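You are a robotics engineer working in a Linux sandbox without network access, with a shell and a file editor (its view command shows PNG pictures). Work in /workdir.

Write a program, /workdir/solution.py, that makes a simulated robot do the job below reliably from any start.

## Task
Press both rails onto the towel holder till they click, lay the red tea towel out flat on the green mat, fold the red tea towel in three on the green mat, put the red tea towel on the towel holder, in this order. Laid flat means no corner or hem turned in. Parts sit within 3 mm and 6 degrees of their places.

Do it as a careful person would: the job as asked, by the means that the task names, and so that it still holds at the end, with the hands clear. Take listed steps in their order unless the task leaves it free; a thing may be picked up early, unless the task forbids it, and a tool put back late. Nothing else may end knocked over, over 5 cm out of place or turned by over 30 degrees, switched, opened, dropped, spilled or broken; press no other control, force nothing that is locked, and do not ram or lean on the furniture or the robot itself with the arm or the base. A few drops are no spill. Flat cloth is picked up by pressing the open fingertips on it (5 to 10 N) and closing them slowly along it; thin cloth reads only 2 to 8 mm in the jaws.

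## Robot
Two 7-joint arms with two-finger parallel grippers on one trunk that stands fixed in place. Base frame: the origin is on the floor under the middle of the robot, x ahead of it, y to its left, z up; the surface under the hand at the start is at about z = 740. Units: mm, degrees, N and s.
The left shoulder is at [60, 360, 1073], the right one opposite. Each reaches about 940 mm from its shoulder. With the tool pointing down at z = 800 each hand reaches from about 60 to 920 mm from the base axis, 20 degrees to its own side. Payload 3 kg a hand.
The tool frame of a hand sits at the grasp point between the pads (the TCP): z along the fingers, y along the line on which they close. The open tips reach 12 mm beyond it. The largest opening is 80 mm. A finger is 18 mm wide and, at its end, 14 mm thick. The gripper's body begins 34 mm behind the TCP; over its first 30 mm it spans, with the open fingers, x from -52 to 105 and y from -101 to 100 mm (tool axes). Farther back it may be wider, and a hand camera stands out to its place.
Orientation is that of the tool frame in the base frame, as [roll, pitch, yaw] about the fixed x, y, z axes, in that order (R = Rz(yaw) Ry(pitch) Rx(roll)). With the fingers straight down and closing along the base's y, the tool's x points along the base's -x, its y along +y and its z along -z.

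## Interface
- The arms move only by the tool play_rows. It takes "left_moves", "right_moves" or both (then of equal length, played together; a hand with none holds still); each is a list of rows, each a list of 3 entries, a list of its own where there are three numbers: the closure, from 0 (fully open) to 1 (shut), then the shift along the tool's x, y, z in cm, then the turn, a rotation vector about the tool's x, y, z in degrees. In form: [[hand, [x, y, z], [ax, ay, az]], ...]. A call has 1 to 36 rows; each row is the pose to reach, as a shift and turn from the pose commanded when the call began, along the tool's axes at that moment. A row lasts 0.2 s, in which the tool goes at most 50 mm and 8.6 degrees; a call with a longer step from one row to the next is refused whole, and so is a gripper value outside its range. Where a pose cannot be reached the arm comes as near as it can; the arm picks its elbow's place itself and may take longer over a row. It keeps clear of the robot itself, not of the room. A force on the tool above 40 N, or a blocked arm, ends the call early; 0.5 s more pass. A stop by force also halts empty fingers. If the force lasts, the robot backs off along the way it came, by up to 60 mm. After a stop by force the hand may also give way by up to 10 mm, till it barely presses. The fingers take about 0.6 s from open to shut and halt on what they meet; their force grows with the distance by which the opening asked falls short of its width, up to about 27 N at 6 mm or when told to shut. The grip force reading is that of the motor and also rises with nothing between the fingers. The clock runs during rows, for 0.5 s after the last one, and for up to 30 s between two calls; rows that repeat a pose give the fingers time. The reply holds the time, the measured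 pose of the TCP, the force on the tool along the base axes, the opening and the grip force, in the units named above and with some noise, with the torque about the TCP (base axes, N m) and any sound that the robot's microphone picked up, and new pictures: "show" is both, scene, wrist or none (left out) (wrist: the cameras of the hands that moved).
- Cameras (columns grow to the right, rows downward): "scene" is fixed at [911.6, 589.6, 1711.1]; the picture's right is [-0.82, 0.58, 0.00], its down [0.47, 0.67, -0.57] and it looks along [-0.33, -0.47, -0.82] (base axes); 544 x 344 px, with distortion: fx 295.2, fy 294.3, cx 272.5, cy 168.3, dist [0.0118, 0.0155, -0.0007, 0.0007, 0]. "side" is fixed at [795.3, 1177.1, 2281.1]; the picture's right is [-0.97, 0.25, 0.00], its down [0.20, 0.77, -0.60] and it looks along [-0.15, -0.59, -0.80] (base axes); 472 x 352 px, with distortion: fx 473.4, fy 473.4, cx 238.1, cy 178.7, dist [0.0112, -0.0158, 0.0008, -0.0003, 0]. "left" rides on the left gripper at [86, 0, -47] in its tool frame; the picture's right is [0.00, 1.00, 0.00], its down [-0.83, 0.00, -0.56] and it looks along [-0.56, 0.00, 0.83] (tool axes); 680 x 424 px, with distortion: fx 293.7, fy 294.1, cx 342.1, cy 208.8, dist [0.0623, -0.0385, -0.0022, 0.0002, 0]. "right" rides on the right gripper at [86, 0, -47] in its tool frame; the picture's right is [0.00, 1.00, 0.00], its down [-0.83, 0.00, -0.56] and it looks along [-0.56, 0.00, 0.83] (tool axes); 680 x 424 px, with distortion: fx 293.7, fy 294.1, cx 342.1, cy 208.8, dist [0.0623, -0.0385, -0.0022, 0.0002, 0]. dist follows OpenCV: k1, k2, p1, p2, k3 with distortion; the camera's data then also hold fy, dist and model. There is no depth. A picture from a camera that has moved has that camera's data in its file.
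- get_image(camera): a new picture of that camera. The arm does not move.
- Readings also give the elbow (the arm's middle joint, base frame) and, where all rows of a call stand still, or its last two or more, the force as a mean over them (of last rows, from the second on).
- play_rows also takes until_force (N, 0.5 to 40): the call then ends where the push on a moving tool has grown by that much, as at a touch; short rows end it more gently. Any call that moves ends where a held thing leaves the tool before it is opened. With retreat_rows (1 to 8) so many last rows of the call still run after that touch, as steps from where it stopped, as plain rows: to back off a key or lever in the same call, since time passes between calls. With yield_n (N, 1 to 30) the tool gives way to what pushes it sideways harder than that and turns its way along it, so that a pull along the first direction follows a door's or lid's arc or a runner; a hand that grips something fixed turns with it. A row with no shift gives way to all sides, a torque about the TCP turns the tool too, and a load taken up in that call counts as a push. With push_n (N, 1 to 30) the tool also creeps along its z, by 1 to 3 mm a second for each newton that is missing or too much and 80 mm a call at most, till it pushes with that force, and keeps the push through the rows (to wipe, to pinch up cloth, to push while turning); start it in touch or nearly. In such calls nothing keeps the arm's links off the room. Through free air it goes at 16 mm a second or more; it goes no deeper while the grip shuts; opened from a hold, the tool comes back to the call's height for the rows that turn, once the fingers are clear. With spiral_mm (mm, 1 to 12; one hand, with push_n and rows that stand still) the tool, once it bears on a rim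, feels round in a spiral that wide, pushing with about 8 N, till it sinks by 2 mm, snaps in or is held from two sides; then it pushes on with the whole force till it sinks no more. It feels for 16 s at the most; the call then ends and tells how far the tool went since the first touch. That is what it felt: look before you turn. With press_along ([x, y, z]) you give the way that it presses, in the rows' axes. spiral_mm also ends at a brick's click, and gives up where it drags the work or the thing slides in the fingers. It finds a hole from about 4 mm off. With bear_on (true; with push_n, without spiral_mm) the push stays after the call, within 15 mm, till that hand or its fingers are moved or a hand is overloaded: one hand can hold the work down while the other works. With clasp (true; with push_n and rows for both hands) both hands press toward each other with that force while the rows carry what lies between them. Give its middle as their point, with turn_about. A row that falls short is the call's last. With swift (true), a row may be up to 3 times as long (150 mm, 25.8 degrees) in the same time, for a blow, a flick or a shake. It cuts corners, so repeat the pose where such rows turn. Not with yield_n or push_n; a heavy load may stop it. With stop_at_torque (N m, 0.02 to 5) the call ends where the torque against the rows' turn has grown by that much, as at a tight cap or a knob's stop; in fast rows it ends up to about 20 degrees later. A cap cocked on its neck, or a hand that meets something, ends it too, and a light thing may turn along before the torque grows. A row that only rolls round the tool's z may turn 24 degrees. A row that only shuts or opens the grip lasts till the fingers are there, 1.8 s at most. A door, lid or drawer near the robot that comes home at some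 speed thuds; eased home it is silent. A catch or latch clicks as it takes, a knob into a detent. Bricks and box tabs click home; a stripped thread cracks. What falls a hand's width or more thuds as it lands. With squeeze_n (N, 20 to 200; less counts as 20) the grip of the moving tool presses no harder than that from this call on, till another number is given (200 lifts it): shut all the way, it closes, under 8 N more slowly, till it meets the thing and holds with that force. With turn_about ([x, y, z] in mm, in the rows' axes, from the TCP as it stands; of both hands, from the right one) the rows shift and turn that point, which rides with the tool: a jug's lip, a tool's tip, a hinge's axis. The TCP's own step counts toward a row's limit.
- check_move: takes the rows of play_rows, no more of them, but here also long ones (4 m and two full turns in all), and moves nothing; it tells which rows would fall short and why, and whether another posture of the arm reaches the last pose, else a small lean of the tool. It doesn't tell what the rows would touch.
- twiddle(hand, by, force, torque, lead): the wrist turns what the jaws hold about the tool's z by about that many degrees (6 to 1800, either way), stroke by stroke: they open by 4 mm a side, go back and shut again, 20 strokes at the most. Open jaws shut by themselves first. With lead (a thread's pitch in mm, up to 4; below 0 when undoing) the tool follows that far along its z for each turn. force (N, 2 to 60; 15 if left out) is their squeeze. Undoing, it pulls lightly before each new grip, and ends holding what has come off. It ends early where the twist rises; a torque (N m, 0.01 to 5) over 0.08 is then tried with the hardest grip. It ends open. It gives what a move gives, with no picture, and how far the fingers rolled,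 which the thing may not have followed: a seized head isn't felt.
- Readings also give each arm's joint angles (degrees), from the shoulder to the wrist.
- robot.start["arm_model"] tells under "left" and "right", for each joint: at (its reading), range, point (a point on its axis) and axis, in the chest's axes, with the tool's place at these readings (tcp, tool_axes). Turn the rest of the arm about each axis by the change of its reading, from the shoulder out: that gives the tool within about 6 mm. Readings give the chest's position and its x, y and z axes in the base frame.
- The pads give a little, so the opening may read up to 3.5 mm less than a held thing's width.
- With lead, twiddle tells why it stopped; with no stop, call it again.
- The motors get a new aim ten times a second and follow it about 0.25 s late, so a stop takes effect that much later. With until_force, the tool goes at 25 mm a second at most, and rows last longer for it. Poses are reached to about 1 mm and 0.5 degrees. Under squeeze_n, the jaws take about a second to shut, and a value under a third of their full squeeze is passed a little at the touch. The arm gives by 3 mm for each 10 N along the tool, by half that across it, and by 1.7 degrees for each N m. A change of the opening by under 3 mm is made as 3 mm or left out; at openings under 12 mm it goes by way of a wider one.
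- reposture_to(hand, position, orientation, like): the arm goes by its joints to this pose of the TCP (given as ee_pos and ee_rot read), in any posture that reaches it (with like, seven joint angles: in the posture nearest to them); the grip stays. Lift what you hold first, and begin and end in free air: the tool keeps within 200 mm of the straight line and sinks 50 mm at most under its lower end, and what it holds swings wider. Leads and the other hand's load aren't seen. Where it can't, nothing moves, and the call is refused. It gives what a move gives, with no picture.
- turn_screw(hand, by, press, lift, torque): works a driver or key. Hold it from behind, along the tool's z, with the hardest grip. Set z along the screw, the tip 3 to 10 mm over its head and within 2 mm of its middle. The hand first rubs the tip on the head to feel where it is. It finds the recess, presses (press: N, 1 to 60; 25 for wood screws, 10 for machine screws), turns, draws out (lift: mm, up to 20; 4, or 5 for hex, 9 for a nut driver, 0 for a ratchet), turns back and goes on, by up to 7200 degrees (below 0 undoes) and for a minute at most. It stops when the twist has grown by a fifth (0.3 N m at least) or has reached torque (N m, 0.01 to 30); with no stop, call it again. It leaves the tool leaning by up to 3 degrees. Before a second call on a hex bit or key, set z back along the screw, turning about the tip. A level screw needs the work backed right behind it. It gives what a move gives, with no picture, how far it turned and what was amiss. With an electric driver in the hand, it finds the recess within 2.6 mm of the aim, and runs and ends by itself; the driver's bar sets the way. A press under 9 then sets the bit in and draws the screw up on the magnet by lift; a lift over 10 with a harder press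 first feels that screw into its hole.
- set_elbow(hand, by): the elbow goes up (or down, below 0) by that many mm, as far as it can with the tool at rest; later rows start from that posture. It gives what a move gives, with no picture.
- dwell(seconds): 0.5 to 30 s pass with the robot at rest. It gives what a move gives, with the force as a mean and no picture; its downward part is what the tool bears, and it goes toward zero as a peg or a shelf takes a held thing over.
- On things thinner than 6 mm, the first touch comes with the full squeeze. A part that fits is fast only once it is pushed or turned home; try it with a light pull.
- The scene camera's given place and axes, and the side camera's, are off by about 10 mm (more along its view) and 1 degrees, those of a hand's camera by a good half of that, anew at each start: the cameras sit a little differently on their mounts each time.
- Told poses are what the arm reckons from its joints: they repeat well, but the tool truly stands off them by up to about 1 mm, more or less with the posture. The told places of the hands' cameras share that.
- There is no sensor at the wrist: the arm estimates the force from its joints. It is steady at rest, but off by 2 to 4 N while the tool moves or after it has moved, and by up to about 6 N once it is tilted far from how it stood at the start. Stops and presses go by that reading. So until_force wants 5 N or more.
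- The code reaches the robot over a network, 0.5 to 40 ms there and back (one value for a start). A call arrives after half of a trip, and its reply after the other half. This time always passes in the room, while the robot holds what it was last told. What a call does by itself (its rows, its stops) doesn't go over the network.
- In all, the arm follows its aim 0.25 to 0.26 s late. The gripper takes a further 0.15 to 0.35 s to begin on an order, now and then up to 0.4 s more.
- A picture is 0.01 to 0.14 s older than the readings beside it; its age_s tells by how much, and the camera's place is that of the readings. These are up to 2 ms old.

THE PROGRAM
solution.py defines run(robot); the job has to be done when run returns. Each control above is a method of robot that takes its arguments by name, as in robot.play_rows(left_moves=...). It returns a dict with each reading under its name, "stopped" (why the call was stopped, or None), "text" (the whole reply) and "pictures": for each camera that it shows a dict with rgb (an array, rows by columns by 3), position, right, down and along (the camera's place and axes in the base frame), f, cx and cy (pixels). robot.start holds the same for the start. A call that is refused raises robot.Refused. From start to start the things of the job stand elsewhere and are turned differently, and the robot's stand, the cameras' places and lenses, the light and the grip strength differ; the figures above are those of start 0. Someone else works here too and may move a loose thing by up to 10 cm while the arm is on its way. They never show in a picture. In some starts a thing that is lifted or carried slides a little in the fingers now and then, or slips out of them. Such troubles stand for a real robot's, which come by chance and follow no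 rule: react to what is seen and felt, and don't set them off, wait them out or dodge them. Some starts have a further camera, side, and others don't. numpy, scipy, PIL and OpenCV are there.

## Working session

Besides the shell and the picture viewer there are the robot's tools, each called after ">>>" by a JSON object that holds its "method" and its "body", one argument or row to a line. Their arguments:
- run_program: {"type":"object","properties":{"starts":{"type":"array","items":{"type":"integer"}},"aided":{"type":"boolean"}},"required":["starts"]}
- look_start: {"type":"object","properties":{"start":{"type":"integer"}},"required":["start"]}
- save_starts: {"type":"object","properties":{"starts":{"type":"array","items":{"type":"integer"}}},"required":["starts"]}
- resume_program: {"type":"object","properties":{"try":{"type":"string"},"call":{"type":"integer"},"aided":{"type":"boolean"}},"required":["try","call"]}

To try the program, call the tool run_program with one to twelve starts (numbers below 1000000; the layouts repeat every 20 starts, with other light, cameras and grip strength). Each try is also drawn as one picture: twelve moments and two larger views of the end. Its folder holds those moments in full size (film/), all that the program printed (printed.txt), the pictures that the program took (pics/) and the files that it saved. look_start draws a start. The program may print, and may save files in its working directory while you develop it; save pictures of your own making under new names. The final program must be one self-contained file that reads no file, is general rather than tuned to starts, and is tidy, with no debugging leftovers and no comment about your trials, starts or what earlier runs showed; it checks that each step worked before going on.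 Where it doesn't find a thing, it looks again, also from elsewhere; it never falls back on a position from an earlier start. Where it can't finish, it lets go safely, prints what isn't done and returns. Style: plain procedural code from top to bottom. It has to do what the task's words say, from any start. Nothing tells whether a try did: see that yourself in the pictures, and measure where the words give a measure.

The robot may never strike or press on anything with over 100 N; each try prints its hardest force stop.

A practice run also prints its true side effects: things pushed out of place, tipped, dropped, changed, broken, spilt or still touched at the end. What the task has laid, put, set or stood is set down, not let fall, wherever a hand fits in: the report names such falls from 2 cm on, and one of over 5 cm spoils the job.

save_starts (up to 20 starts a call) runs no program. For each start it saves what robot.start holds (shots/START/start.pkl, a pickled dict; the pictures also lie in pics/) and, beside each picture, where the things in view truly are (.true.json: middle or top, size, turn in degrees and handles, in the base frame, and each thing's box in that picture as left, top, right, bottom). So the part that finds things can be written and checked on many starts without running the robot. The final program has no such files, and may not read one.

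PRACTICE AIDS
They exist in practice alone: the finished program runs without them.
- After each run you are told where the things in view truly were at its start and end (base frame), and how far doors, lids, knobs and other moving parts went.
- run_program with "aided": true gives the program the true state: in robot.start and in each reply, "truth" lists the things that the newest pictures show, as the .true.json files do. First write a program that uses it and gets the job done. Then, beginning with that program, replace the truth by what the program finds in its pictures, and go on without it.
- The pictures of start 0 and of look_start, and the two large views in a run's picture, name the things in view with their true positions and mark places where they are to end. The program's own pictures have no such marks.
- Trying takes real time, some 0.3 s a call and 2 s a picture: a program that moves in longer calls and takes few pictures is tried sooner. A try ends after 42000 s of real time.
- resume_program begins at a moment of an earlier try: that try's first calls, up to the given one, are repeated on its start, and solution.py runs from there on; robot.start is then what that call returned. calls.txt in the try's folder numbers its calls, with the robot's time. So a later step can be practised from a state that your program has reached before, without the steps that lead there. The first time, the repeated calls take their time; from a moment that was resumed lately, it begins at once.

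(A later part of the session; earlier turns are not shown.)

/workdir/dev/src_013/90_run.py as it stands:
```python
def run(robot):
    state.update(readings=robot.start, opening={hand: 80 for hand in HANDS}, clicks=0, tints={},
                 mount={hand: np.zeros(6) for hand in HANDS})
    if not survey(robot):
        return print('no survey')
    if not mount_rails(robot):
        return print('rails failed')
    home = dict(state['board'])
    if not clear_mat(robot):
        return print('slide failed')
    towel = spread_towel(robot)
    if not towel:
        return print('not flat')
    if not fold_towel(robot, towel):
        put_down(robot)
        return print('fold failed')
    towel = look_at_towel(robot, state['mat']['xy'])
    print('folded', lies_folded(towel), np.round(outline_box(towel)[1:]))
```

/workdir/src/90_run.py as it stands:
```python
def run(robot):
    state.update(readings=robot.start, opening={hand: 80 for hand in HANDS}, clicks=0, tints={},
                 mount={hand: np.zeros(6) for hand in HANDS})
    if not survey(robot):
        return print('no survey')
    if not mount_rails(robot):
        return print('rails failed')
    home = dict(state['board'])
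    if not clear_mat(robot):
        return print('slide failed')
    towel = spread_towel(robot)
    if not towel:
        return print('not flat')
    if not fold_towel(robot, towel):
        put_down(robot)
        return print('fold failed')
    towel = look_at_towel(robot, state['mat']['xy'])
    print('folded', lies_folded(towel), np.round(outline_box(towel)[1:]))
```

View /tmp/a.png

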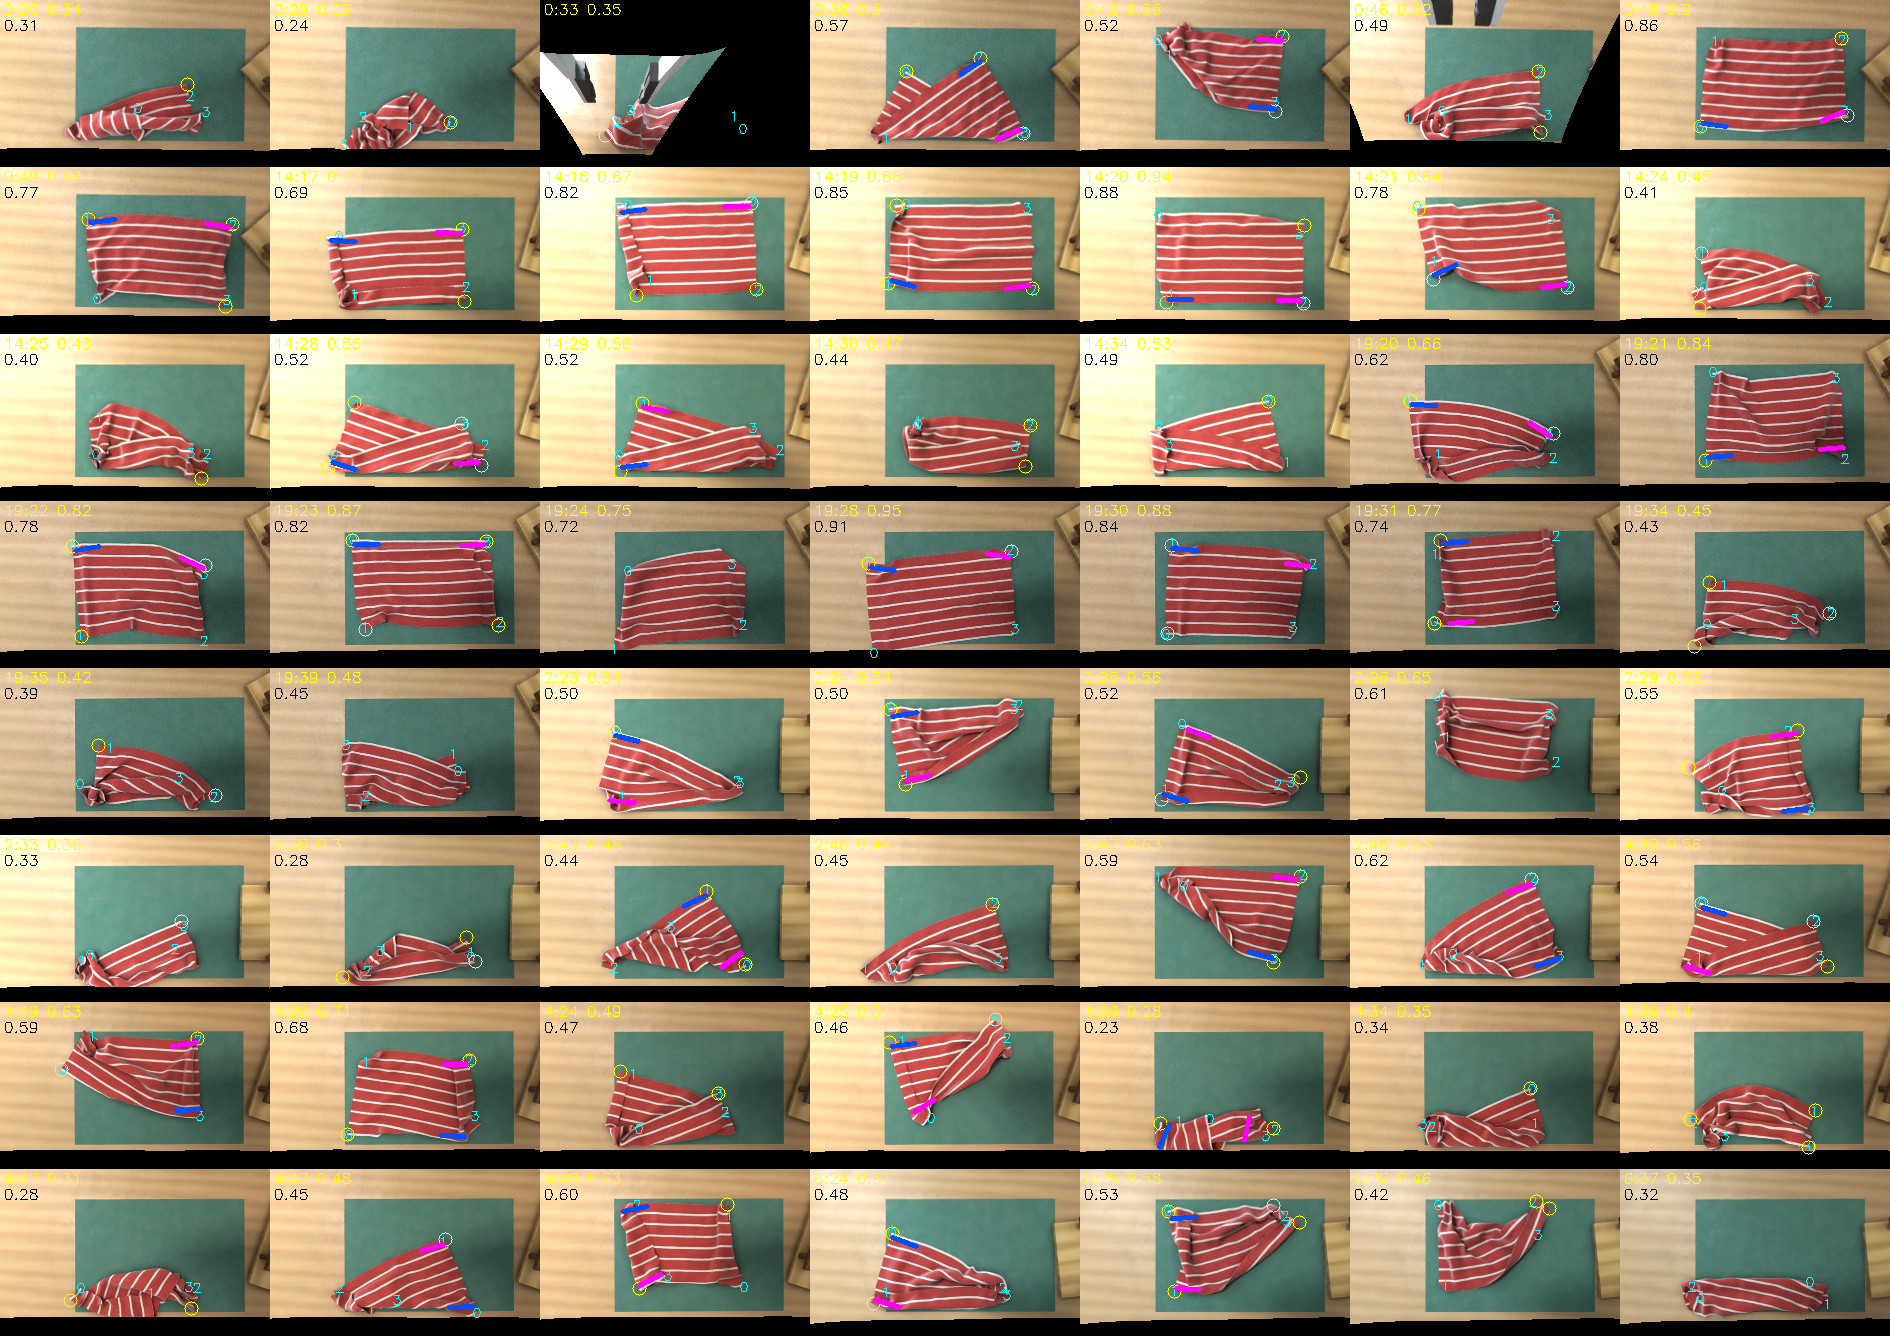

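```bash
cd /workdir; ls; wc -l src/*; cat build.sh; cat src/10_head* src/20_motion*
```

```text
__pycache__
build.sh
dev
pics
runs
shots
solution.py
src
start0
   60 src/10_head.py
  148 src/20_motion.py
  239 src/30_vision.py
  239 src/40_rails.py
  208 src/50_cloth_vision.py
  222 src/60_cloth.py
   18 src/90_run.py
 1134 total
#!/bin/bash
# build.sh [dev [run-file]]
cd /workdir
if [ "$1" = dev ]; then
  { cat src/[1-8]*.py; cat ${2:-src/90_run.py}; echo "TRACE = 'survey look_at_holder take_bar set_down press_home mount_rail press_over_feet stand_up slide_holder look_at_towel hem_grips pinch smooth_out grip_tip hang_and_trail hang_and_lay shake_out lay_by_hem fold_towel lies_flat lies_folded carry_stack'.split()"; cat dev/hooks.py; } > solution.py
else cat src/[1-9]*.py > solution.py; fi
python3 -m py_compile solution.py && wc -l solution.py
"""Mounts the rails on the towel holder, spreads and folds the tea towel, and lays it on the holder.

Lengths are in mm and angles in degrees, in the robot's base frame.
"""
import cv2
import numpy as np
from scipy.optimize import least_squares
from scipy.spatial.transform import Rotation

TABLE = 740.0
MAT = (340.0, 510.0, 0.0)           # sizes: along a thing's own axis, across it, height
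BOARD = (310.0, 220.0, 14.0)
BAR = (220.0, 18.0, 18.0)
BOARD_TOP = TABLE + BOARD[2]
FOOT = 30.0                         # a rail's bar stands on two feet of this height
FOOT_ALONG = 68.0
BAR_HEIGHT = BOARD_TOP + FOOT + BAR[2] / 2
LYING_BELOW = TABLE + 31            # a bar lower than this lies on its side
SEAT = 100.0                        # from the holder's axis to a row of pegs
FEELING = [(0, 0, 0), (0, 1.7, 0), (0, -1.7, 0), (1.7, 0, 0), (-1.7, 0, 0), (0, 0, 1), (0, 0, -1), (1.7, 1.7, 0),
           (-1.7, -1.7, 0), (1.7, -1.7, 0), (-1.7, 1.7, 0), (0, 3.4, 0), (0, -3.4, 0), (3.4, 0, 0), (-3.4, 0, 0)]
TABLE_END = 612.0                   # how far the holder may go to the right of the mat's middle
FROM_INSIDE = 80.0                  # yaws round this one keep the right wrist away from the wall
LONG, SHORT = 450.0, 280.0          # the towel's hems
QUARTERS = np.array([[-1, -1], [-1, 1], [1, -1], [1, 1]])
RED = -1.15                         # tint level below which the towel begins
HANDS = ('left', 'right')
SHOULDER = {'left': np.array([60.0, 360.0, 1073.0]), 'right': np.array([60.0, -360.0, 1073.0])}

state = {}                          # latest readings, grip orders and camera corrections


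# ---------------------------------------------------------------- geometry

def unit(v):
    v = np.asarray(v, float)
    return v / max(np.linalg.norm(v), 1e-9)


def heading(v):
    return float(np.degrees(np.arctan2(v[1], v[0])))


def way(angle):
    return np.array([np.cos(np.radians(angle)), np.sin(np.radians(angle))])


def nearest_turn(angle, wanted, period=180):
    return (angle - wanted + period / 2) % period - period / 2 + wanted


def at(xy, z):
    return np.array([xy[0], xy[1], z], float)


def down(yaw=0.0, pitch=0.0, roll=0.0):
    """Fingers down, the camera's side away from `yaw`; pitch tips the fingers back under the camera."""
    return Rotation.from_euler('ZYX', [yaw, pitch, roll], degrees=True).as_matrix() @ np.diag([-1.0, 1.0, -1.0])


# ---------------------------------------------------------------- moving

def pose(hand):
    readings = state['readings']
    return (np.array(readings[hand + '_ee_pos'], float),
            Rotation.from_euler('xyz', readings[hand + '_ee_rot'], degrees=True).as_matrix())


def gap(hand):
    return state['readings'][hand + '_width']


def spare_reach(hand, position, axes):
    """How much farther the arm could stretch or fold at this pose of the tool."""
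    arm = position - 207 * axes[:, 2] - SHOULDER[hand]
    along = arm @ axes[:, 2]
    wrist = np.hypot(np.linalg.norm(arm - along * axes[:, 2]) - 88, along)
    return min(705 - wrist, wrist - 255)


def easy_yaw(hand, xy):
    """The yaw at which the wrist is near the middle of its range."""
    return heading(xy[:2] - SHOULDER[hand][:2]) + (-30 if hand == 'left' else 30)


def yaw_of(axes):
    return heading(axes[:2, 1]) - 90


def spun(axes, angle):
    return Rotation.from_euler('z', angle, degrees=True).as_matrix() @ axes


def leaning(hand, position, yaw):
    """Fingers down, but pointing outward or inward as far as the reach asks."""
    outward = unit(position[:2] - SHOULDER[hand][:2])
    options = [Rotation.from_rotvec([lean * outward[1], -lean * outward[0], 0], degrees=True).as_matrix() @ down(yaw)
               for lean in sorted(range(-30, 46, 3), key=abs)]
    return max(options, key=lambda axes: min(spare_reach(hand, position, axes), 10))


def pitched(hand, position, yaw):
    """Fingertips level, and the hand pitched as far as the reach asks and the table allows."""
    options = [down(yaw, pitch) for pitch in (0, -5, 5, -10, 10, -15, 15, -19, 20, 25, 30)]
    return max(options, key=lambda axes: min(spare_reach(hand, position, axes), 8))


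def play(robot, rows, **options):
    """Plays rows of (position, axes, opening) in the base frame, one list for each hand that moves."""
    moves = {}
    for hand, poses in rows.items():
        start, axes = pose(hand)
        moves[hand + '_moves'] = [[float(1 - opening / 80), ((position - start) @ axes / 10).tolist(),
                                   Rotation.from_matrix(axes.T @ turned).as_rotvec(degrees=True).tolist()]
                                  for position, turned, opening in poses]
    reply = state['readings'] = robot.play_rows(**moves, **options)
    for hand, poses in rows.items():
        state['opening'][hand] = poses[-1][2]
    heard = [line for line in reply['text'].splitlines() if line.startswith('heard')]
    state['clicks'] += any('snap' in line or 'click' in line for line in heard)
    return not reply['stopped']


def travel(robot, step=45, rest=0, **named):
    """Takes hands through equally many waypoints (position, axes[, opening]); False if it was stopped."""
    routes = {hand: named.pop(hand) for hand in HANDS if hand in named}
    last = {hand: pose(hand) + (state['opening'][hand],) for hand in routes}
    rows = {hand: [] for hand in routes}
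    for goals in zip(*routes.values()):
        goals = {hand: (tuple(goal) + last[hand][2:])[:3] for hand, goal in zip(routes, goals)}
        shifts = {hand: goal[0] - last[hand][0] for hand, goal in goals.items()}
        turns = {hand: Rotation.from_matrix(last[hand][1].T @ goal[1]).as_rotvec() for hand, goal in goals.items()}
        count = int(max(max(np.linalg.norm(shifts[hand]) / step, np.degrees(np.linalg.norm(turns[hand])) / 8)
                        for hand in routes)) + 1
        for hand, goal in goals.items():
            rows[hand] += [(last[hand][0] + s * shifts[hand],
                            last[hand][1] @ Rotation.from_rotvec(s * turns[hand]).as_matrix(), goal[2])
                           for s in np.arange(1, count + 1) / count]
        last = goals
    rows = {hand: poses + poses[-1:] * rest for hand, poses in rows.items()}
    if not play(robot, {hand: poses[:36] for hand, poses in rows.items()}, **named):
        return False
    remaining = {hand: poses[36:] for hand, poses in rows.items() if len(poses) > 36}
    return not remaining or travel(robot, 49, **remaining, **named)


def let_go(robot, hands, opening=50, rise=70):
    here = {hand: pose(hand) for hand in hands}
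    play(robot, {hand: [(position, axes, opening)] for hand, (position, axes) in here.items()})
    travel(robot, **{hand: [(position + [0, 0, 15], axes), (position + [0, 0, rise], axes)]
                     for hand, (position, axes) in here.items()})


def parked(hand):
    return at((400, 480 if hand == 'left' else -370), 1060), down(0, 10), 14


def viewpoint(hand, xy, yaw, height):
    """The pose from which the hand's camera sees a place on the table past the nearly shut fingers."""
    for pitch in range(23, -26, -4):
        axes = down(yaw, pitch)
        sight = axes @ [-0.39, 0, 0.92]
        position = at(xy, TABLE) + sight * height / sight[2] - axes @ [86, 0, -47]
        if spare_reach(hand, position, axes) > 10:
            break
    return position, axes, 14


def raise_elbow(robot, hand):
    """Brings an elbow that has swung out sideways back over the arm."""
    outward = unit(pose(hand)[0][:2] - SHOULDER[hand][:2])
    elbow = np.array(state['readings'][hand + '_elbow'])[:2] - SHOULDER[hand][:2]
    if abs(elbow @ [-outward[1], outward[0]]) > 140:
        state['readings'] = robot.set_elbow(hand=hand, by=250)


def go(robot, **goals):
    """Moves empty hands to one pose each, above the rails and with the wrists turning within their range."""
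    routes = {}
    for hand, goal in goals.items():
        position, axes = pose(hand)
        clear = at(position, max(position[2], 850))
        turn = (nearest_turn(yaw_of(goal[1]), easy_yaw(hand, goal[0]), 360)
                - nearest_turn(yaw_of(axes), easy_yaw(hand, position), 360))
        halfway = Rotation.from_matrix([spun(axes, turn / 2), spun(goal[1], -turn / 2)]).mean().as_matrix()
        routes[hand] = [(clear, axes), ((clear + goal[0]) / 2, halfway, goal[2]), goal]
    arrived = travel(robot, rest=1, **routes)
    for hand, goal in goals.items():
        raise_elbow(robot, hand)
        arrived &= np.linalg.norm(pose(hand)[0] - goal[0]) < 15
    return arrived


def photo(robot, hand):
    return make_view(robot.get_image(camera=hand)['pictures'][hand], hand, *pose(hand), gap(hand))


def look(robot, hand, xy, yaw, height):
    """A view from above with one hand, while the other stands aside."""
    other = HANDS[hand == 'left']
    goal, aside = viewpoint(hand, xy, yaw, height), parked(other)
    if np.linalg.norm(pose(other)[0] - aside[0]) > 30:
        go(robot, **{hand: goal, other: aside})
    else:
        go(robot, **{hand: goal})
    return photo(robot, hand)
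```

```bash
cd /workdir; cat src/30_vision*
```

```text
# ---------------------------------------------------------------- pictures

def camera(view, correction=None):
    """Place and axes of a hand camera, with the error of its mount taken out."""
    error = state['mount'][view['hand']] if correction is None else correction
    axes = np.array([view['right'], view['down'], view['along']], float)
    return view['position'] + error[:3] @ axes, Rotation.from_rotvec(error[3:], degrees=True).as_matrix() @ axes


def project(view, points, correction=None):
    place, axes = camera(view, correction)
    q = (np.reshape(points, (-1, 3)) - place) @ axes.T
    depth = np.maximum(q[:, 2], 0.5 * np.hypot(q[:, 0], q[:, 1]) + 1e-6)
    x, y = q[:, 0] / depth, q[:, 1] / depth
    k1, k2, p1, p2, k3 = view['dist']
    r2 = np.minimum(x * x + y * y, 2.2)
    stretch = 1 + k1 * r2 + k2 * r2 ** 2 + k3 * r2 ** 3
    u = view['f'] * (x * stretch + 2 * p1 * x * y + p2 * (r2 + 2 * x * x)) + view['cx']
    v = view['fy'] * (y * stretch + p1 * (r2 + 2 * y * y) + 2 * p2 * x * y) + view['cy']
    return np.c_[u, v]


def sample(image, pixels):
    pixels = np.asarray(pixels, np.float32)
    return cv2.remap(image, pixels[..., 0], pixels[..., 1], cv2.INTER_LINEAR,
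                     borderMode=cv2.BORDER_CONSTANT, borderValue=(np.nan,) * 3)


def make_view(picture, hand, position, axes, width):
    """Adds `tint`, a green-against-magenta index that shade leaves alone, blank where the fingers show."""
    view = dict(picture, hand=hand)
    view.setdefault('fy', view['f'])
    view.setdefault('dist', np.zeros(5))
    logs = np.log(cv2.GaussianBlur(np.asarray(view['rgb'], np.float32), (0, 0), 0.7) + 4)
    hidden = np.zeros(logs.shape[:2], np.uint8)
    for side in (1, -1):
        finger = np.array([[x, side * (width / 2 + y), z] for x in (-10, 10) for y, z in
                           ((-1, 12), (15, 12), (-1, -36), (30, -36))])
        hull = cv2.convexHull(project(view, position + finger @ axes.T).astype(np.int32))
        cv2.fillConvexPoly(hidden, hull, 1)
    logs[cv2.dilate(hidden, np.ones((25, 25))) > 0] = np.nan
    view['logs'] = logs
    view['tint'] = 2 * logs[..., 1] - logs[..., 0] - logs[..., 2]
    return view


def plan_grid(low, high, step):
    xs, ys = np.arange(low[0], high[0], step), np.arange(low[1], high[1], step)
    return np.stack(np.meshgrid(xs, ys, indexing='ij'), -1)


def plan(view, layer, grid, z):
    """A layer of the picture as seen from straight above, true for what lies at height z."""
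    points = np.concatenate([grid, np.full(grid.shape[:2] + (1,), z)], -1)
    return sample(view[layer], project(view, points).reshape(grid.shape))


def smooth(image):
    return cv2.GaussianBlur(image, (3, 3), 0)


def disc(size):
    return cv2.getStructuringElement(cv2.MORPH_ELLIPSE, (size, size))


def blobs(mask, least):
    """Masks of the connected patches of at least that many cells, the largest first."""
    count, labels, stats, _ = cv2.connectedComponentsWithStats(mask.astype(np.uint8))
    order = sorted(range(1, count), key=lambda k: -stats[k, 4])
    return [labels == k for k in order if stats[k, 4] >= least]


def learn_tints(view):
    """Notes the tints of table and mat, which set the scale for this camera."""
    tint = plan(view, 'tint', plan_grid((330, -500), (780, 500), 5), TABLE)
    tint = tint[np.isfinite(tint)]
    green = np.median(tint[tint > np.percentile(tint, 95) - 0.15])
    wood = tint[np.abs(tint - (green - 0.37)) < 0.08]
    if len(wood) < 0.1 * len(tint):
        return False
    state['tints'][view['hand']] = np.median(wood), green
    return True


def levels(view, grid, z):
    """Tint from above on the scale of table 0 and mat 1: the board is 0.3, a rail -0.6, the towel -2."""
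    wood, green = state['tints'][view['hand']]
    return (plan(view, 'tint', grid, z) - wood) / (green - wood)


# ---------------------------------------------------------------- rigid things

def make_box(xy, z, yaw, size, edge, swell):
    """`edge` is 1 where the tint falls on leaving the thing, -1 where it rises, 0 where it may do either.

    `swell` is by how many pixels blur makes the thing look larger than it is.
    """
    return {'xy': np.array(xy, float), 'z': z, 'yaw': yaw, 'size': np.array(size), 'edge': edge, 'swell': swell}


def box_points(box, local):
    turn = np.array([way(box['yaw']), way(box['yaw'] + 90)])
    return np.c_[box['xy'] + local[:, :2] @ turn, box['z'] + local[:, 2]]


def find_edges(view, box, reach):
    """Points of the box's outline, the pixels where the picture has an edge near them, and its normals."""
    corners = np.array([[a, b, c] for a in (-.5, .5) for b in (-.5, .5) for c in (-.5, .5)]) * box['size']
    place, _ = camera(view)
    rays = box_points(box, corners) - place
    ring = corners[cv2.convexHull((1000 * rays[:, :2] / rays[:, 2:]).astype(np.float32), returnPoints=False)[:, 0]]
    local, onward = [], []
    for a, b in zip(ring, np.roll(ring, -1, 0)):
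        length = np.linalg.norm(b - a)
        if length > 10 and abs(b[2] - a[2]) < 1:
            for s in np.linspace(5, length - 5, max(int(length / 7), 5)):
                local.append(a + (b - a) * s / length)
                onward.append((b - a) / length)
    local, onward = np.array(local), np.array(onward)
    pixels = project(view, box_points(box, local))
    along = project(view, box_points(box, local + onward)) - pixels
    along /= np.maximum(np.linalg.norm(along, axis=1, keepdims=True), 1e-9)
    normals = along[:, ::-1] * [1, -1]
    inward = project(view, box_points(box, 0.98 * local)) - pixels
    normals *= -np.sign(np.sum(normals * inward, 1, keepdims=True))
    steps = np.arange(-reach - 2, reach + 2.1, 0.5)
    profile = np.mean([sample(view['tint'], (pixels + k * along)[:, None] + steps[None, :, None] * normals[:, None])
                       for k in (-2, -1, 0, 1, 2)], 0)
    fall = profile[:, :-6] - profile[:, 6:]
    fall = np.nan_to_num(fall * box['edge'] if box['edge'] else np.abs(fall))
    best = np.clip(fall.argmax(1), 1, fall.shape[1] - 2)
    rows = np.arange(len(best))
    before, peak, after = (fall[rows, best + k] for k in (-1, 0, 1))
    offset = steps[3:-3][best] + 0.25 * (before - after) / np.minimum(before - 2 * peak + after, -1e-6)
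    wood, green = state['tints'][view['hand']]
    good = np.isfinite(profile).all(1) & (peak >= np.maximum(before, after))
    good &= peak > (0.22 if box['edge'] else 0.07) * (green - wood)
    if box['edge'] >= 0:
        good &= np.nan_to_num(profile).min(1) > wood - 0.3 * (green - wood)
    return local[good], (pixels + offset[:, None] * normals)[good], normals[good]


def fit_boxes(views, boxes, reaches, calibrate=False, free_height=False):
    """Moves the boxes, and the camera's mount if asked, till their outlines meet the edges in the views."""
    hand = views[0]['hand']
    for reach in reaches:
        seen = [(view, k) + find_edges(view, box, reach) for view in views for k, box in enumerate(boxes)]
        mount = state['mount'][hand]

        def moved(x, k):
            box, change = boxes[k], x[6 + 5 * k:]
            return dict(box, xy=box['xy'] + change[:2], yaw=box['yaw'] + change[2],
                        z=box['z'] + change[3] * free_height, swell=box['swell'] + change[4] * free_height)

        def misses(x, view, k, local, pixels, normals):
            box = moved(x, k)
            shown = project(view, box_points(box, local), mount + x[:6] * calibrate)
            return np.sum((shown - pixels) * normals, 1) + box['swell']

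        def residuals(x):
            priors = [(mount + x[:6]) * calibrate / [5, 5, 5, 0.6, 0.6, 0.6], x * 0.01]
            return np.concatenate([misses(x, *s) for s in seen] + priors)

        x = least_squares(residuals, np.zeros(6 + 5 * len(boxes)), loss='cauchy', f_scale=max(reach / 6, 0.7),
                          max_nfev=25).x
        support = [sum(int(np.sum(np.abs(misses(x, *s)) < 1.5)) for s in seen if s[1] == k) for k in range(len(boxes))]
        fitted = [moved(x, k) for k in range(len(boxes))]
        for box, new, count in zip(boxes, fitted, support):
            box.update(new, support=count * 7 / (2 * len(views) * (box['size'][0] + box['size'][1])))
        state['mount'][hand] = mount + x[:6] * calibrate


def best_rectangle(image, contrast, grid, size, yaws):
    """Share of its rim that shows, place and yaw of the rectangle at whose rim the image falls off most evenly."""
    step = grid[1, 0, 0] - grid[0, 0, 0]
    slope = np.nan_to_num(2 * np.array(np.gradient(image)))
    slope = (slope / np.maximum(np.hypot(*slope), contrast)).astype(np.float32)
    half = int(np.hypot(size[0], size[1]) / 2 / step) + 2
    cells = plan_grid((-half, -half), (half + 1, half + 1), 1) * step
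    best = (-np.inf, None, None)
    for yaw in yaws:
        along, across = cells @ way(yaw), cells @ way(yaw + 90)
        past_end, past_side = np.abs(along) - size[0] / 2, np.abs(across) - size[1] / 2
        rim = np.abs(np.maximum(past_end, past_side)) < step
        outward = np.where((past_end > past_side)[..., None], np.sign(along)[..., None] * way(yaw),
                           np.sign(across)[..., None] * way(yaw + 90))
        score = -sum(cv2.filter2D(slope[k], -1, outward[..., k] * rim / rim.sum(), borderType=cv2.BORDER_CONSTANT)
                     for k in (0, 1))
        cell = np.unravel_index(score.argmax(), score.shape)
        if score[cell] > best[0]:
            best = (score[cell], grid[cell], yaw)
    return best


def spot_mat(views):
    grid = plan_grid((150, -650), (950, 650), 6)
    green = np.fmax.reduce([np.clip(levels(view, grid, TABLE), 0.45, 0.8) for view in views])
    score, xy, yaw = best_rectangle(smooth(green), 0.15, grid, MAT, np.arange(-20, 21, 2.0))
    return make_box(xy, TABLE, yaw, MAT, 1, -0.5) if score > 0.3 else None


def spot_board(view):
    grid = plan_grid((150, -900), (1000, 350), 4)
    level = levels(view, grid, BOARD_TOP)
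    rails, green = (cv2.dilate(mask.astype(np.uint8), disc(3)) > 0 for mask in (level < -0.3, level > 0.65))
    level[green], level[rails] = 0, np.nan
    score, xy, yaw = best_rectangle(np.maximum(smooth(level), 0), 0.08, grid, BOARD, np.arange(0, 180, 3.0))
    return make_box(xy, BOARD_TOP - BOARD[2] / 2, yaw, BOARD, 0, 0.6) if score > 0.33 else None


def spot_rails(view, around):
    """The rails' bars near a place; `feet` is the way to which a bar that lies on its side has its feet."""
    grid = plan_grid(around - 330, around + 330, 1.5)
    level = levels(view, grid, BAR_HEIGHT)
    cloth = cv2.dilate(cv2.morphologyEx((level < RED).astype(np.uint8), cv2.MORPH_CLOSE, disc(11)), disc(5))
    dark = cv2.morphologyEx(((level < -0.28) & (cloth == 0)).astype(np.uint8), cv2.MORPH_OPEN, disc(5))
    rails = []
    for blob in blobs(dark, 800):
        bar = cv2.morphologyEx(blob.astype(np.uint8), cv2.MORPH_OPEN, disc(7)) > 0
        points = grid[bar]
        if not 600 < len(points) < 4200 or np.isnan(level[cv2.dilate(blob.astype(np.uint8), disc(5)) > 0]).any():
            continue
        axis = np.linalg.eigh(np.cov(points.T))[1][:, 1]
        side = np.array([-axis[1], axis[0]])
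        along, across = points @ axis, points @ side
        if not 160 < np.ptp(along) < 250 or np.ptp(across) > 70:
            continue
        place, _ = camera(view)
        xy = axis * (along.min() + along.max()) / 2 + side * np.median(across)
        scale = (BAR[0] + 3) / np.ptp(along)
        rail = make_box(place[:2] + (xy - place[:2]) * scale, place[2] + (BAR_HEIGHT - place[2]) * scale,
                        heading(axis), BAR, -1, -0.7)
        fit_boxes([view], [rail], (6, 3), free_height=True)
        rail['feet'] = side * np.sign(across.mean() - np.median(across))
        if rail['support'] > 0.5 and TABLE - 5 < rail['z'] < BAR_HEIGHT + 25:
            rails.append(rail)
    return rails
```

```bash
cd /workdir; cat src/40_rails.py
```

```text
# ---------------------------------------------------------------- finding the workplace

def survey(robot):
    """Finds mat and holder, and learns from their edges how each hand's camera sits."""
    for x, spread_y in ((520, 280), (430, 200), (620, 330)):
        go(robot, left=viewpoint('left', (x, spread_y), 0, 480), right=viewpoint('right', (x, -spread_y), 0, 480))
        views = {hand: [photo(robot, hand)] for hand in HANDS}
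        if all([learn_tints(views[hand][0]) for hand in HANDS]):
            mat, board = spot_mat([views[hand][0] for hand in HANDS]), spot_board(views['right'][0])
            if mat and board:
                break
    else:
        return False
    beside = mat['xy'] + [0, 190]
    for turn, height, left_yaw in ((0, 400, -85), (90, 330, 35)):
        go(robot, left=viewpoint('left', beside, left_yaw, 320),
           right=viewpoint('right', board['xy'], nearest_turn(board['yaw'] + turn, FROM_INSIDE), height))
        for hand in HANDS:
            views[hand].append(photo(robot, hand))
    latest = spot_board(views['right'][-1])
    unmoved = latest and np.linalg.norm(latest['xy'] - board['xy']) < 22
    fit_boxes(views['right'], [mat, latest] if unmoved else [mat], (16, 8, 4), calibrate=True)
    fit_boxes(views['left'], [dict(mat)], (16, 8, 4), calibrate=True)
    state['mat'], state['board'], state['rails'] = mat, latest or board, []
    return True


def board_under(rails):
    """Where the board is if both rails stand in their places on it, since they hide its sides then."""
    if len(rails) != 2:
        return None
    yaw = (rails[0]['yaw'] + nearest_turn(rails[1]['yaw'], rails[0]['yaw'])) / 2
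    apart = rails[0]['xy'] - rails[1]['xy']
    if abs(apart @ way(yaw)) > 8 or abs(np.linalg.norm(apart) - 2 * SEAT) > 9 or abs(yaw - rails[0]['yaw']) > 2:
        return None
    return dict(state['board'], xy=(rails[0]['xy'] + rails[1]['xy']) / 2, yaw=yaw)


def look_at_holder(robot):
    """Measures the board and its two rails anew; False if they can't be seen from anywhere."""
    for turn, height in ((90, 330), (90, 350), (0, 450), (90, 500), (90, 370)):
        known = state['board']
        view = look(robot, 'right', known['xy'], nearest_turn(known['yaw'] + turn, FROM_INSIDE), height)
        rails = spot_rails(view, known['xy'])
        board = board_under(rails)
        if not board:
            board = spot_board(view)
            if not board:
                continue
            fit_boxes([view], [board], (8, 4))
        board['yaw'] = nearest_turn(board['yaw'], known['yaw'])
        state['board'] = board
        if len(rails) == 2 and np.linalg.norm(board['xy'] - known['xy']) < 20:
            state['rails'] = rails
            return True
    return False


# ---------------------------------------------------------------- the rails

def on_board(xy):
    """A place along and across the holder's axis."""
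    board = state['board']
    return (xy - board['xy']) @ np.array([way(board['yaw']), way(board['yaw'] + 90)]).T


def seat_of(rail):
    """1 or -1 for a rail that stands at one of its two places, else 0."""
    along, across = on_board(rail['xy'])
    skew = nearest_turn(rail['yaw'] - state['board']['yaw'], 0)
    there = abs(along) < 12 and abs(abs(across) - SEAT) < 10 and abs(skew) < 6 and rail['z'] > LYING_BELOW
    return int(np.sign(across)) if there else 0


def take_bar(robot, hand, rail, offset, yaw, z):
    """Grips a rail's bar from above, `offset` from its middle toward `yaw`, unless it has been moved."""
    xy, axes = rail['xy'] + offset * way(yaw), down(yaw)
    go(robot, **{hand: (at(xy, 885), axes, 44)})
    again = dict(rail)
    fit_boxes([photo(robot, hand)], [again], (14, 6))
    if again['support'] < 0.2 or np.linalg.norm(again['xy'] - rail['xy']) > 7:
        return False
    travel(robot, **{hand: [(at(xy, z + 28), axes)]})
    travel(robot, step=8, until_force=10, **{hand: [(at(xy, z), axes)]})
    if pose(hand)[0][2] < z + 4:
        play(robot, {hand: [(at(xy, z), axes, 0)]})
        if 14 < gap(hand) < 22:
            return True
    let_go(robot, [hand], 44)
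    return False


def set_down(robot, hand, lowest):
    """Lowers what the hand holds till it bears, and tells the height reached."""
    position, axes = pose(hand)
    travel(robot, step=4, until_force=6, **{hand: [(at(position, lowest), axes)]})
    return pose(hand)[0][2]


def press_home(robot, clicks):
    """Pushes the held rail straight down; True if it has clicked since there had been that many clicks."""
    for force in (22, 30, 30):
        play(robot, {'right': [pose('right') + (0,)] * 7}, push_n=force)
        if state['clicks'] > clicks or gap('right') < 10:
            break
    return state['clicks'] > clicks


def mount_rail(robot, rail, side):
    """Sets a standing rail over one row of pegs, feels for them, and presses it home; True if it clicked."""
    board = state['board']
    yaw = nearest_turn(rail['yaw'], easy_yaw('right', rail['xy']))
    on_top = np.all(np.abs(on_board(rail['xy'])) < np.array(BOARD[:2]) / 2)
    seated = BAR_HEIGHT - 6
    if not take_bar(robot, 'right', rail, 0, yaw, seated if on_top else seated - BOARD[2]):
        return False
    clicks = state['clicks']
    start, axes = pose('right')
    seat = board['xy'] + side * SEAT * way(board['yaw'] + 90)
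    seat_yaw = nearest_turn(board['yaw'], yaw)
    clear = seated + (19 if side * on_board(rail['xy'])[1] > 0 else 56)
    travel(robot, step=25, right=[(at(start, clear), axes), (at(seat, clear), down(seat_yaw))])
    for along, across, turn in FEELING:
        if gap('right') < 10:
            break
        xy, axes = seat + along * way(seat_yaw) + across * way(seat_yaw + 90), down(seat_yaw + turn)
        travel(robot, rest=1, right=[(at(pose('right')[0], seated + 19), axes), (at(xy, seated + 18), axes)])
        height = set_down(robot, 'right', seated - 18)
        if height < seated + 6 and gap('right') > 10:
            press_home(robot, clicks)
            break
    else:
        beside = seat - side * 50 * way(board['yaw'] + 90)
        travel(robot, step=20, right=[(at(seat, seated + 22), axes), (at(beside, seated + 22), axes)])
        set_down(robot, 'right', seated - 18)
    let_go(robot, ['right'], 44)
    return state['clicks'] > clicks


def stand_up(robot, rail):
    """Passes a rail that lies on its side to the left hand, which takes it from behind and stands it on the mat."""
    feet = heading(rail['feet'])
    yaw = nearest_turn(feet + 90, easy_yaw('right', rail['xy']))
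    offset = -95 * np.sign(way(yaw) @ way(feet + 90))
    if not take_bar(robot, 'right', rail, offset, yaw, max(rail['z'], TABLE + 14)):
        return
    middle = np.array([min(state['mat']['xy'][0], 520) + 40, state['mat']['xy'][1] + 40, 860])
    tip = Rotation.from_euler('y', 30, degrees=True).as_matrix()
    giving = middle + [0, -95, 0], tip @ down(nearest_turn(yaw - feet, 0, 360))
    taking = Rotation.from_euler('y', -60, degrees=True).as_matrix() @ down(-90)
    grip = middle + [0, 95, 0]
    position, axes = pose('right')
    travel(robot, step=30, right=[(at(position, 845), axes), giving])
    if gap('right') > 10:
        travel(robot, left=[(grip - 110 * taking[:, 2] + [0, 90, 30], taking, 60), (grip - 60 * taking[:, 2], taking)])
        travel(robot, step=10, until_force=10, left=[(grip + 2 * taking[:, 2], taking)])
        play(robot, {'left': [pose('left') + (0,)]})
    if gap('right') > 10 and not 14 < gap('left') < 22:
        play(robot, {'left': [pose('left') + (60,)]})
        travel(robot, left=[(grip - 80 * taking[:, 2], taking), parked('left')])
        travel(robot, step=30, right=[(at(position, 845), axes), (position + [0, 0, 10], axes)])
        set_down(robot, 'right', position[2] - 3)
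        let_go(robot, ['right'], 44)
        return
    play(robot, {'right': [pose('right') + (60,)]})
    travel(robot, right=[(giving[0] - 70 * giving[1][:, 2], giving[1]), parked('right')])
    if gap('left') > 10:
        standing = TABLE + FOOT + BAR[2] / 2
        travel(robot, step=30, left=[(at(grip, 850), down(-90)), (at(grip, standing + 12), down(-90))])
        set_down(robot, 'left', standing - 10)
        let_go(robot, ['left'], 50)


def look_for_rails(robot):
    """Both rails, on the holder or, failing that, with one of them on the mat."""
    if look_at_holder(robot):
        return state['rails']
    rails = []
    for xy in (state['board']['xy'], state['mat']['xy']):
        for rail in spot_rails(look(robot, 'right', xy, 0, 400), xy):
            if all(np.linalg.norm(rail['xy'] - other['xy']) > 15 for other in rails):
                rails.append(rail)
    return rails


def mount_rails(robot):
    clicked = set()
    for _ in range(10):
        rails = look_for_rails(robot)
        seats = [seat_of(rail) for rail in rails]
        if len(rails) == 2:
            clicked &= set(seats)
        if len(clicked) == 2:
            return True
        waiting = [(rail, seat) for rail, seat in zip(rails, seats) if seat not in clicked]
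        if not waiting:
            continue
        rail, seat = max(waiting, key=lambda item: (item[0]['z'] > LYING_BELOW, item[1] != 0))
        if rail['z'] < LYING_BELOW:
            stand_up(robot, rail)
            continue
        others = [on_board(other['xy'])[1] for other in rails if other is not rail]
        side = seat or -sum(seats) or (1 if on_board(rail['xy'])[1] > np.mean(others or [0]) else -1)
        if mount_rail(robot, rail, side):
            clicked.add(side)
    return False


def slide_holder(robot, xy, yaw):
    """Slides the holder over the table by one of its mounted rails; True once it is seen there."""
    for _ in range(4):
        board = state['board']
        turn = nearest_turn(yaw - board['yaw'], 0)
        if np.linalg.norm(xy - board['xy']) < 12 and abs(turn) < 6:
            return True
        rail = max(state['rails'], key=lambda rail: rail['xy'][1])
        grip_yaw = nearest_turn(rail['yaw'], easy_yaw('right', rail['xy']) - turn / 2)
        if take_bar(robot, 'right', rail, 0, grip_yaw, BAR_HEIGHT):
            start = pose('right')[0]
            arm = start[:2] - board['xy']
            route = [(at(board['xy'] + s * (xy - board['xy']) + np.linalg.norm(arm) * way(heading(arm) + s * turn),
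                         start[2]), down(grip_yaw + s * turn)) for s in (0.25, 0.5, 0.75, 1)]
            travel(robot, step=14, right=route)
            let_go(robot, ['right'], 44)
            board.update(xy=np.array(xy), yaw=board['yaw'] + turn)
        if not look_at_holder(robot):
            return False
    return False


def clear_mat(robot):
    """Slides the holder away from the mat till the hands and the towel have room."""
    board, middle = state['board'], state['mat']['xy'][1]
    extent = np.abs([way(board['yaw'])[1], way(board['yaw'] + 90)[1]])
    rails, plate = extent @ [BAR[0] / 2, SEAT + BAR[1] / 2], extent @ BOARD[:2] / 2
    farthest = max(min(middle - 280 - rails, middle - 245 - plate), middle - TABLE_END + plate)
    return slide_holder(robot, np.array([board['xy'][0], min(board['xy'][1], farthest)]), board['yaw'])
```

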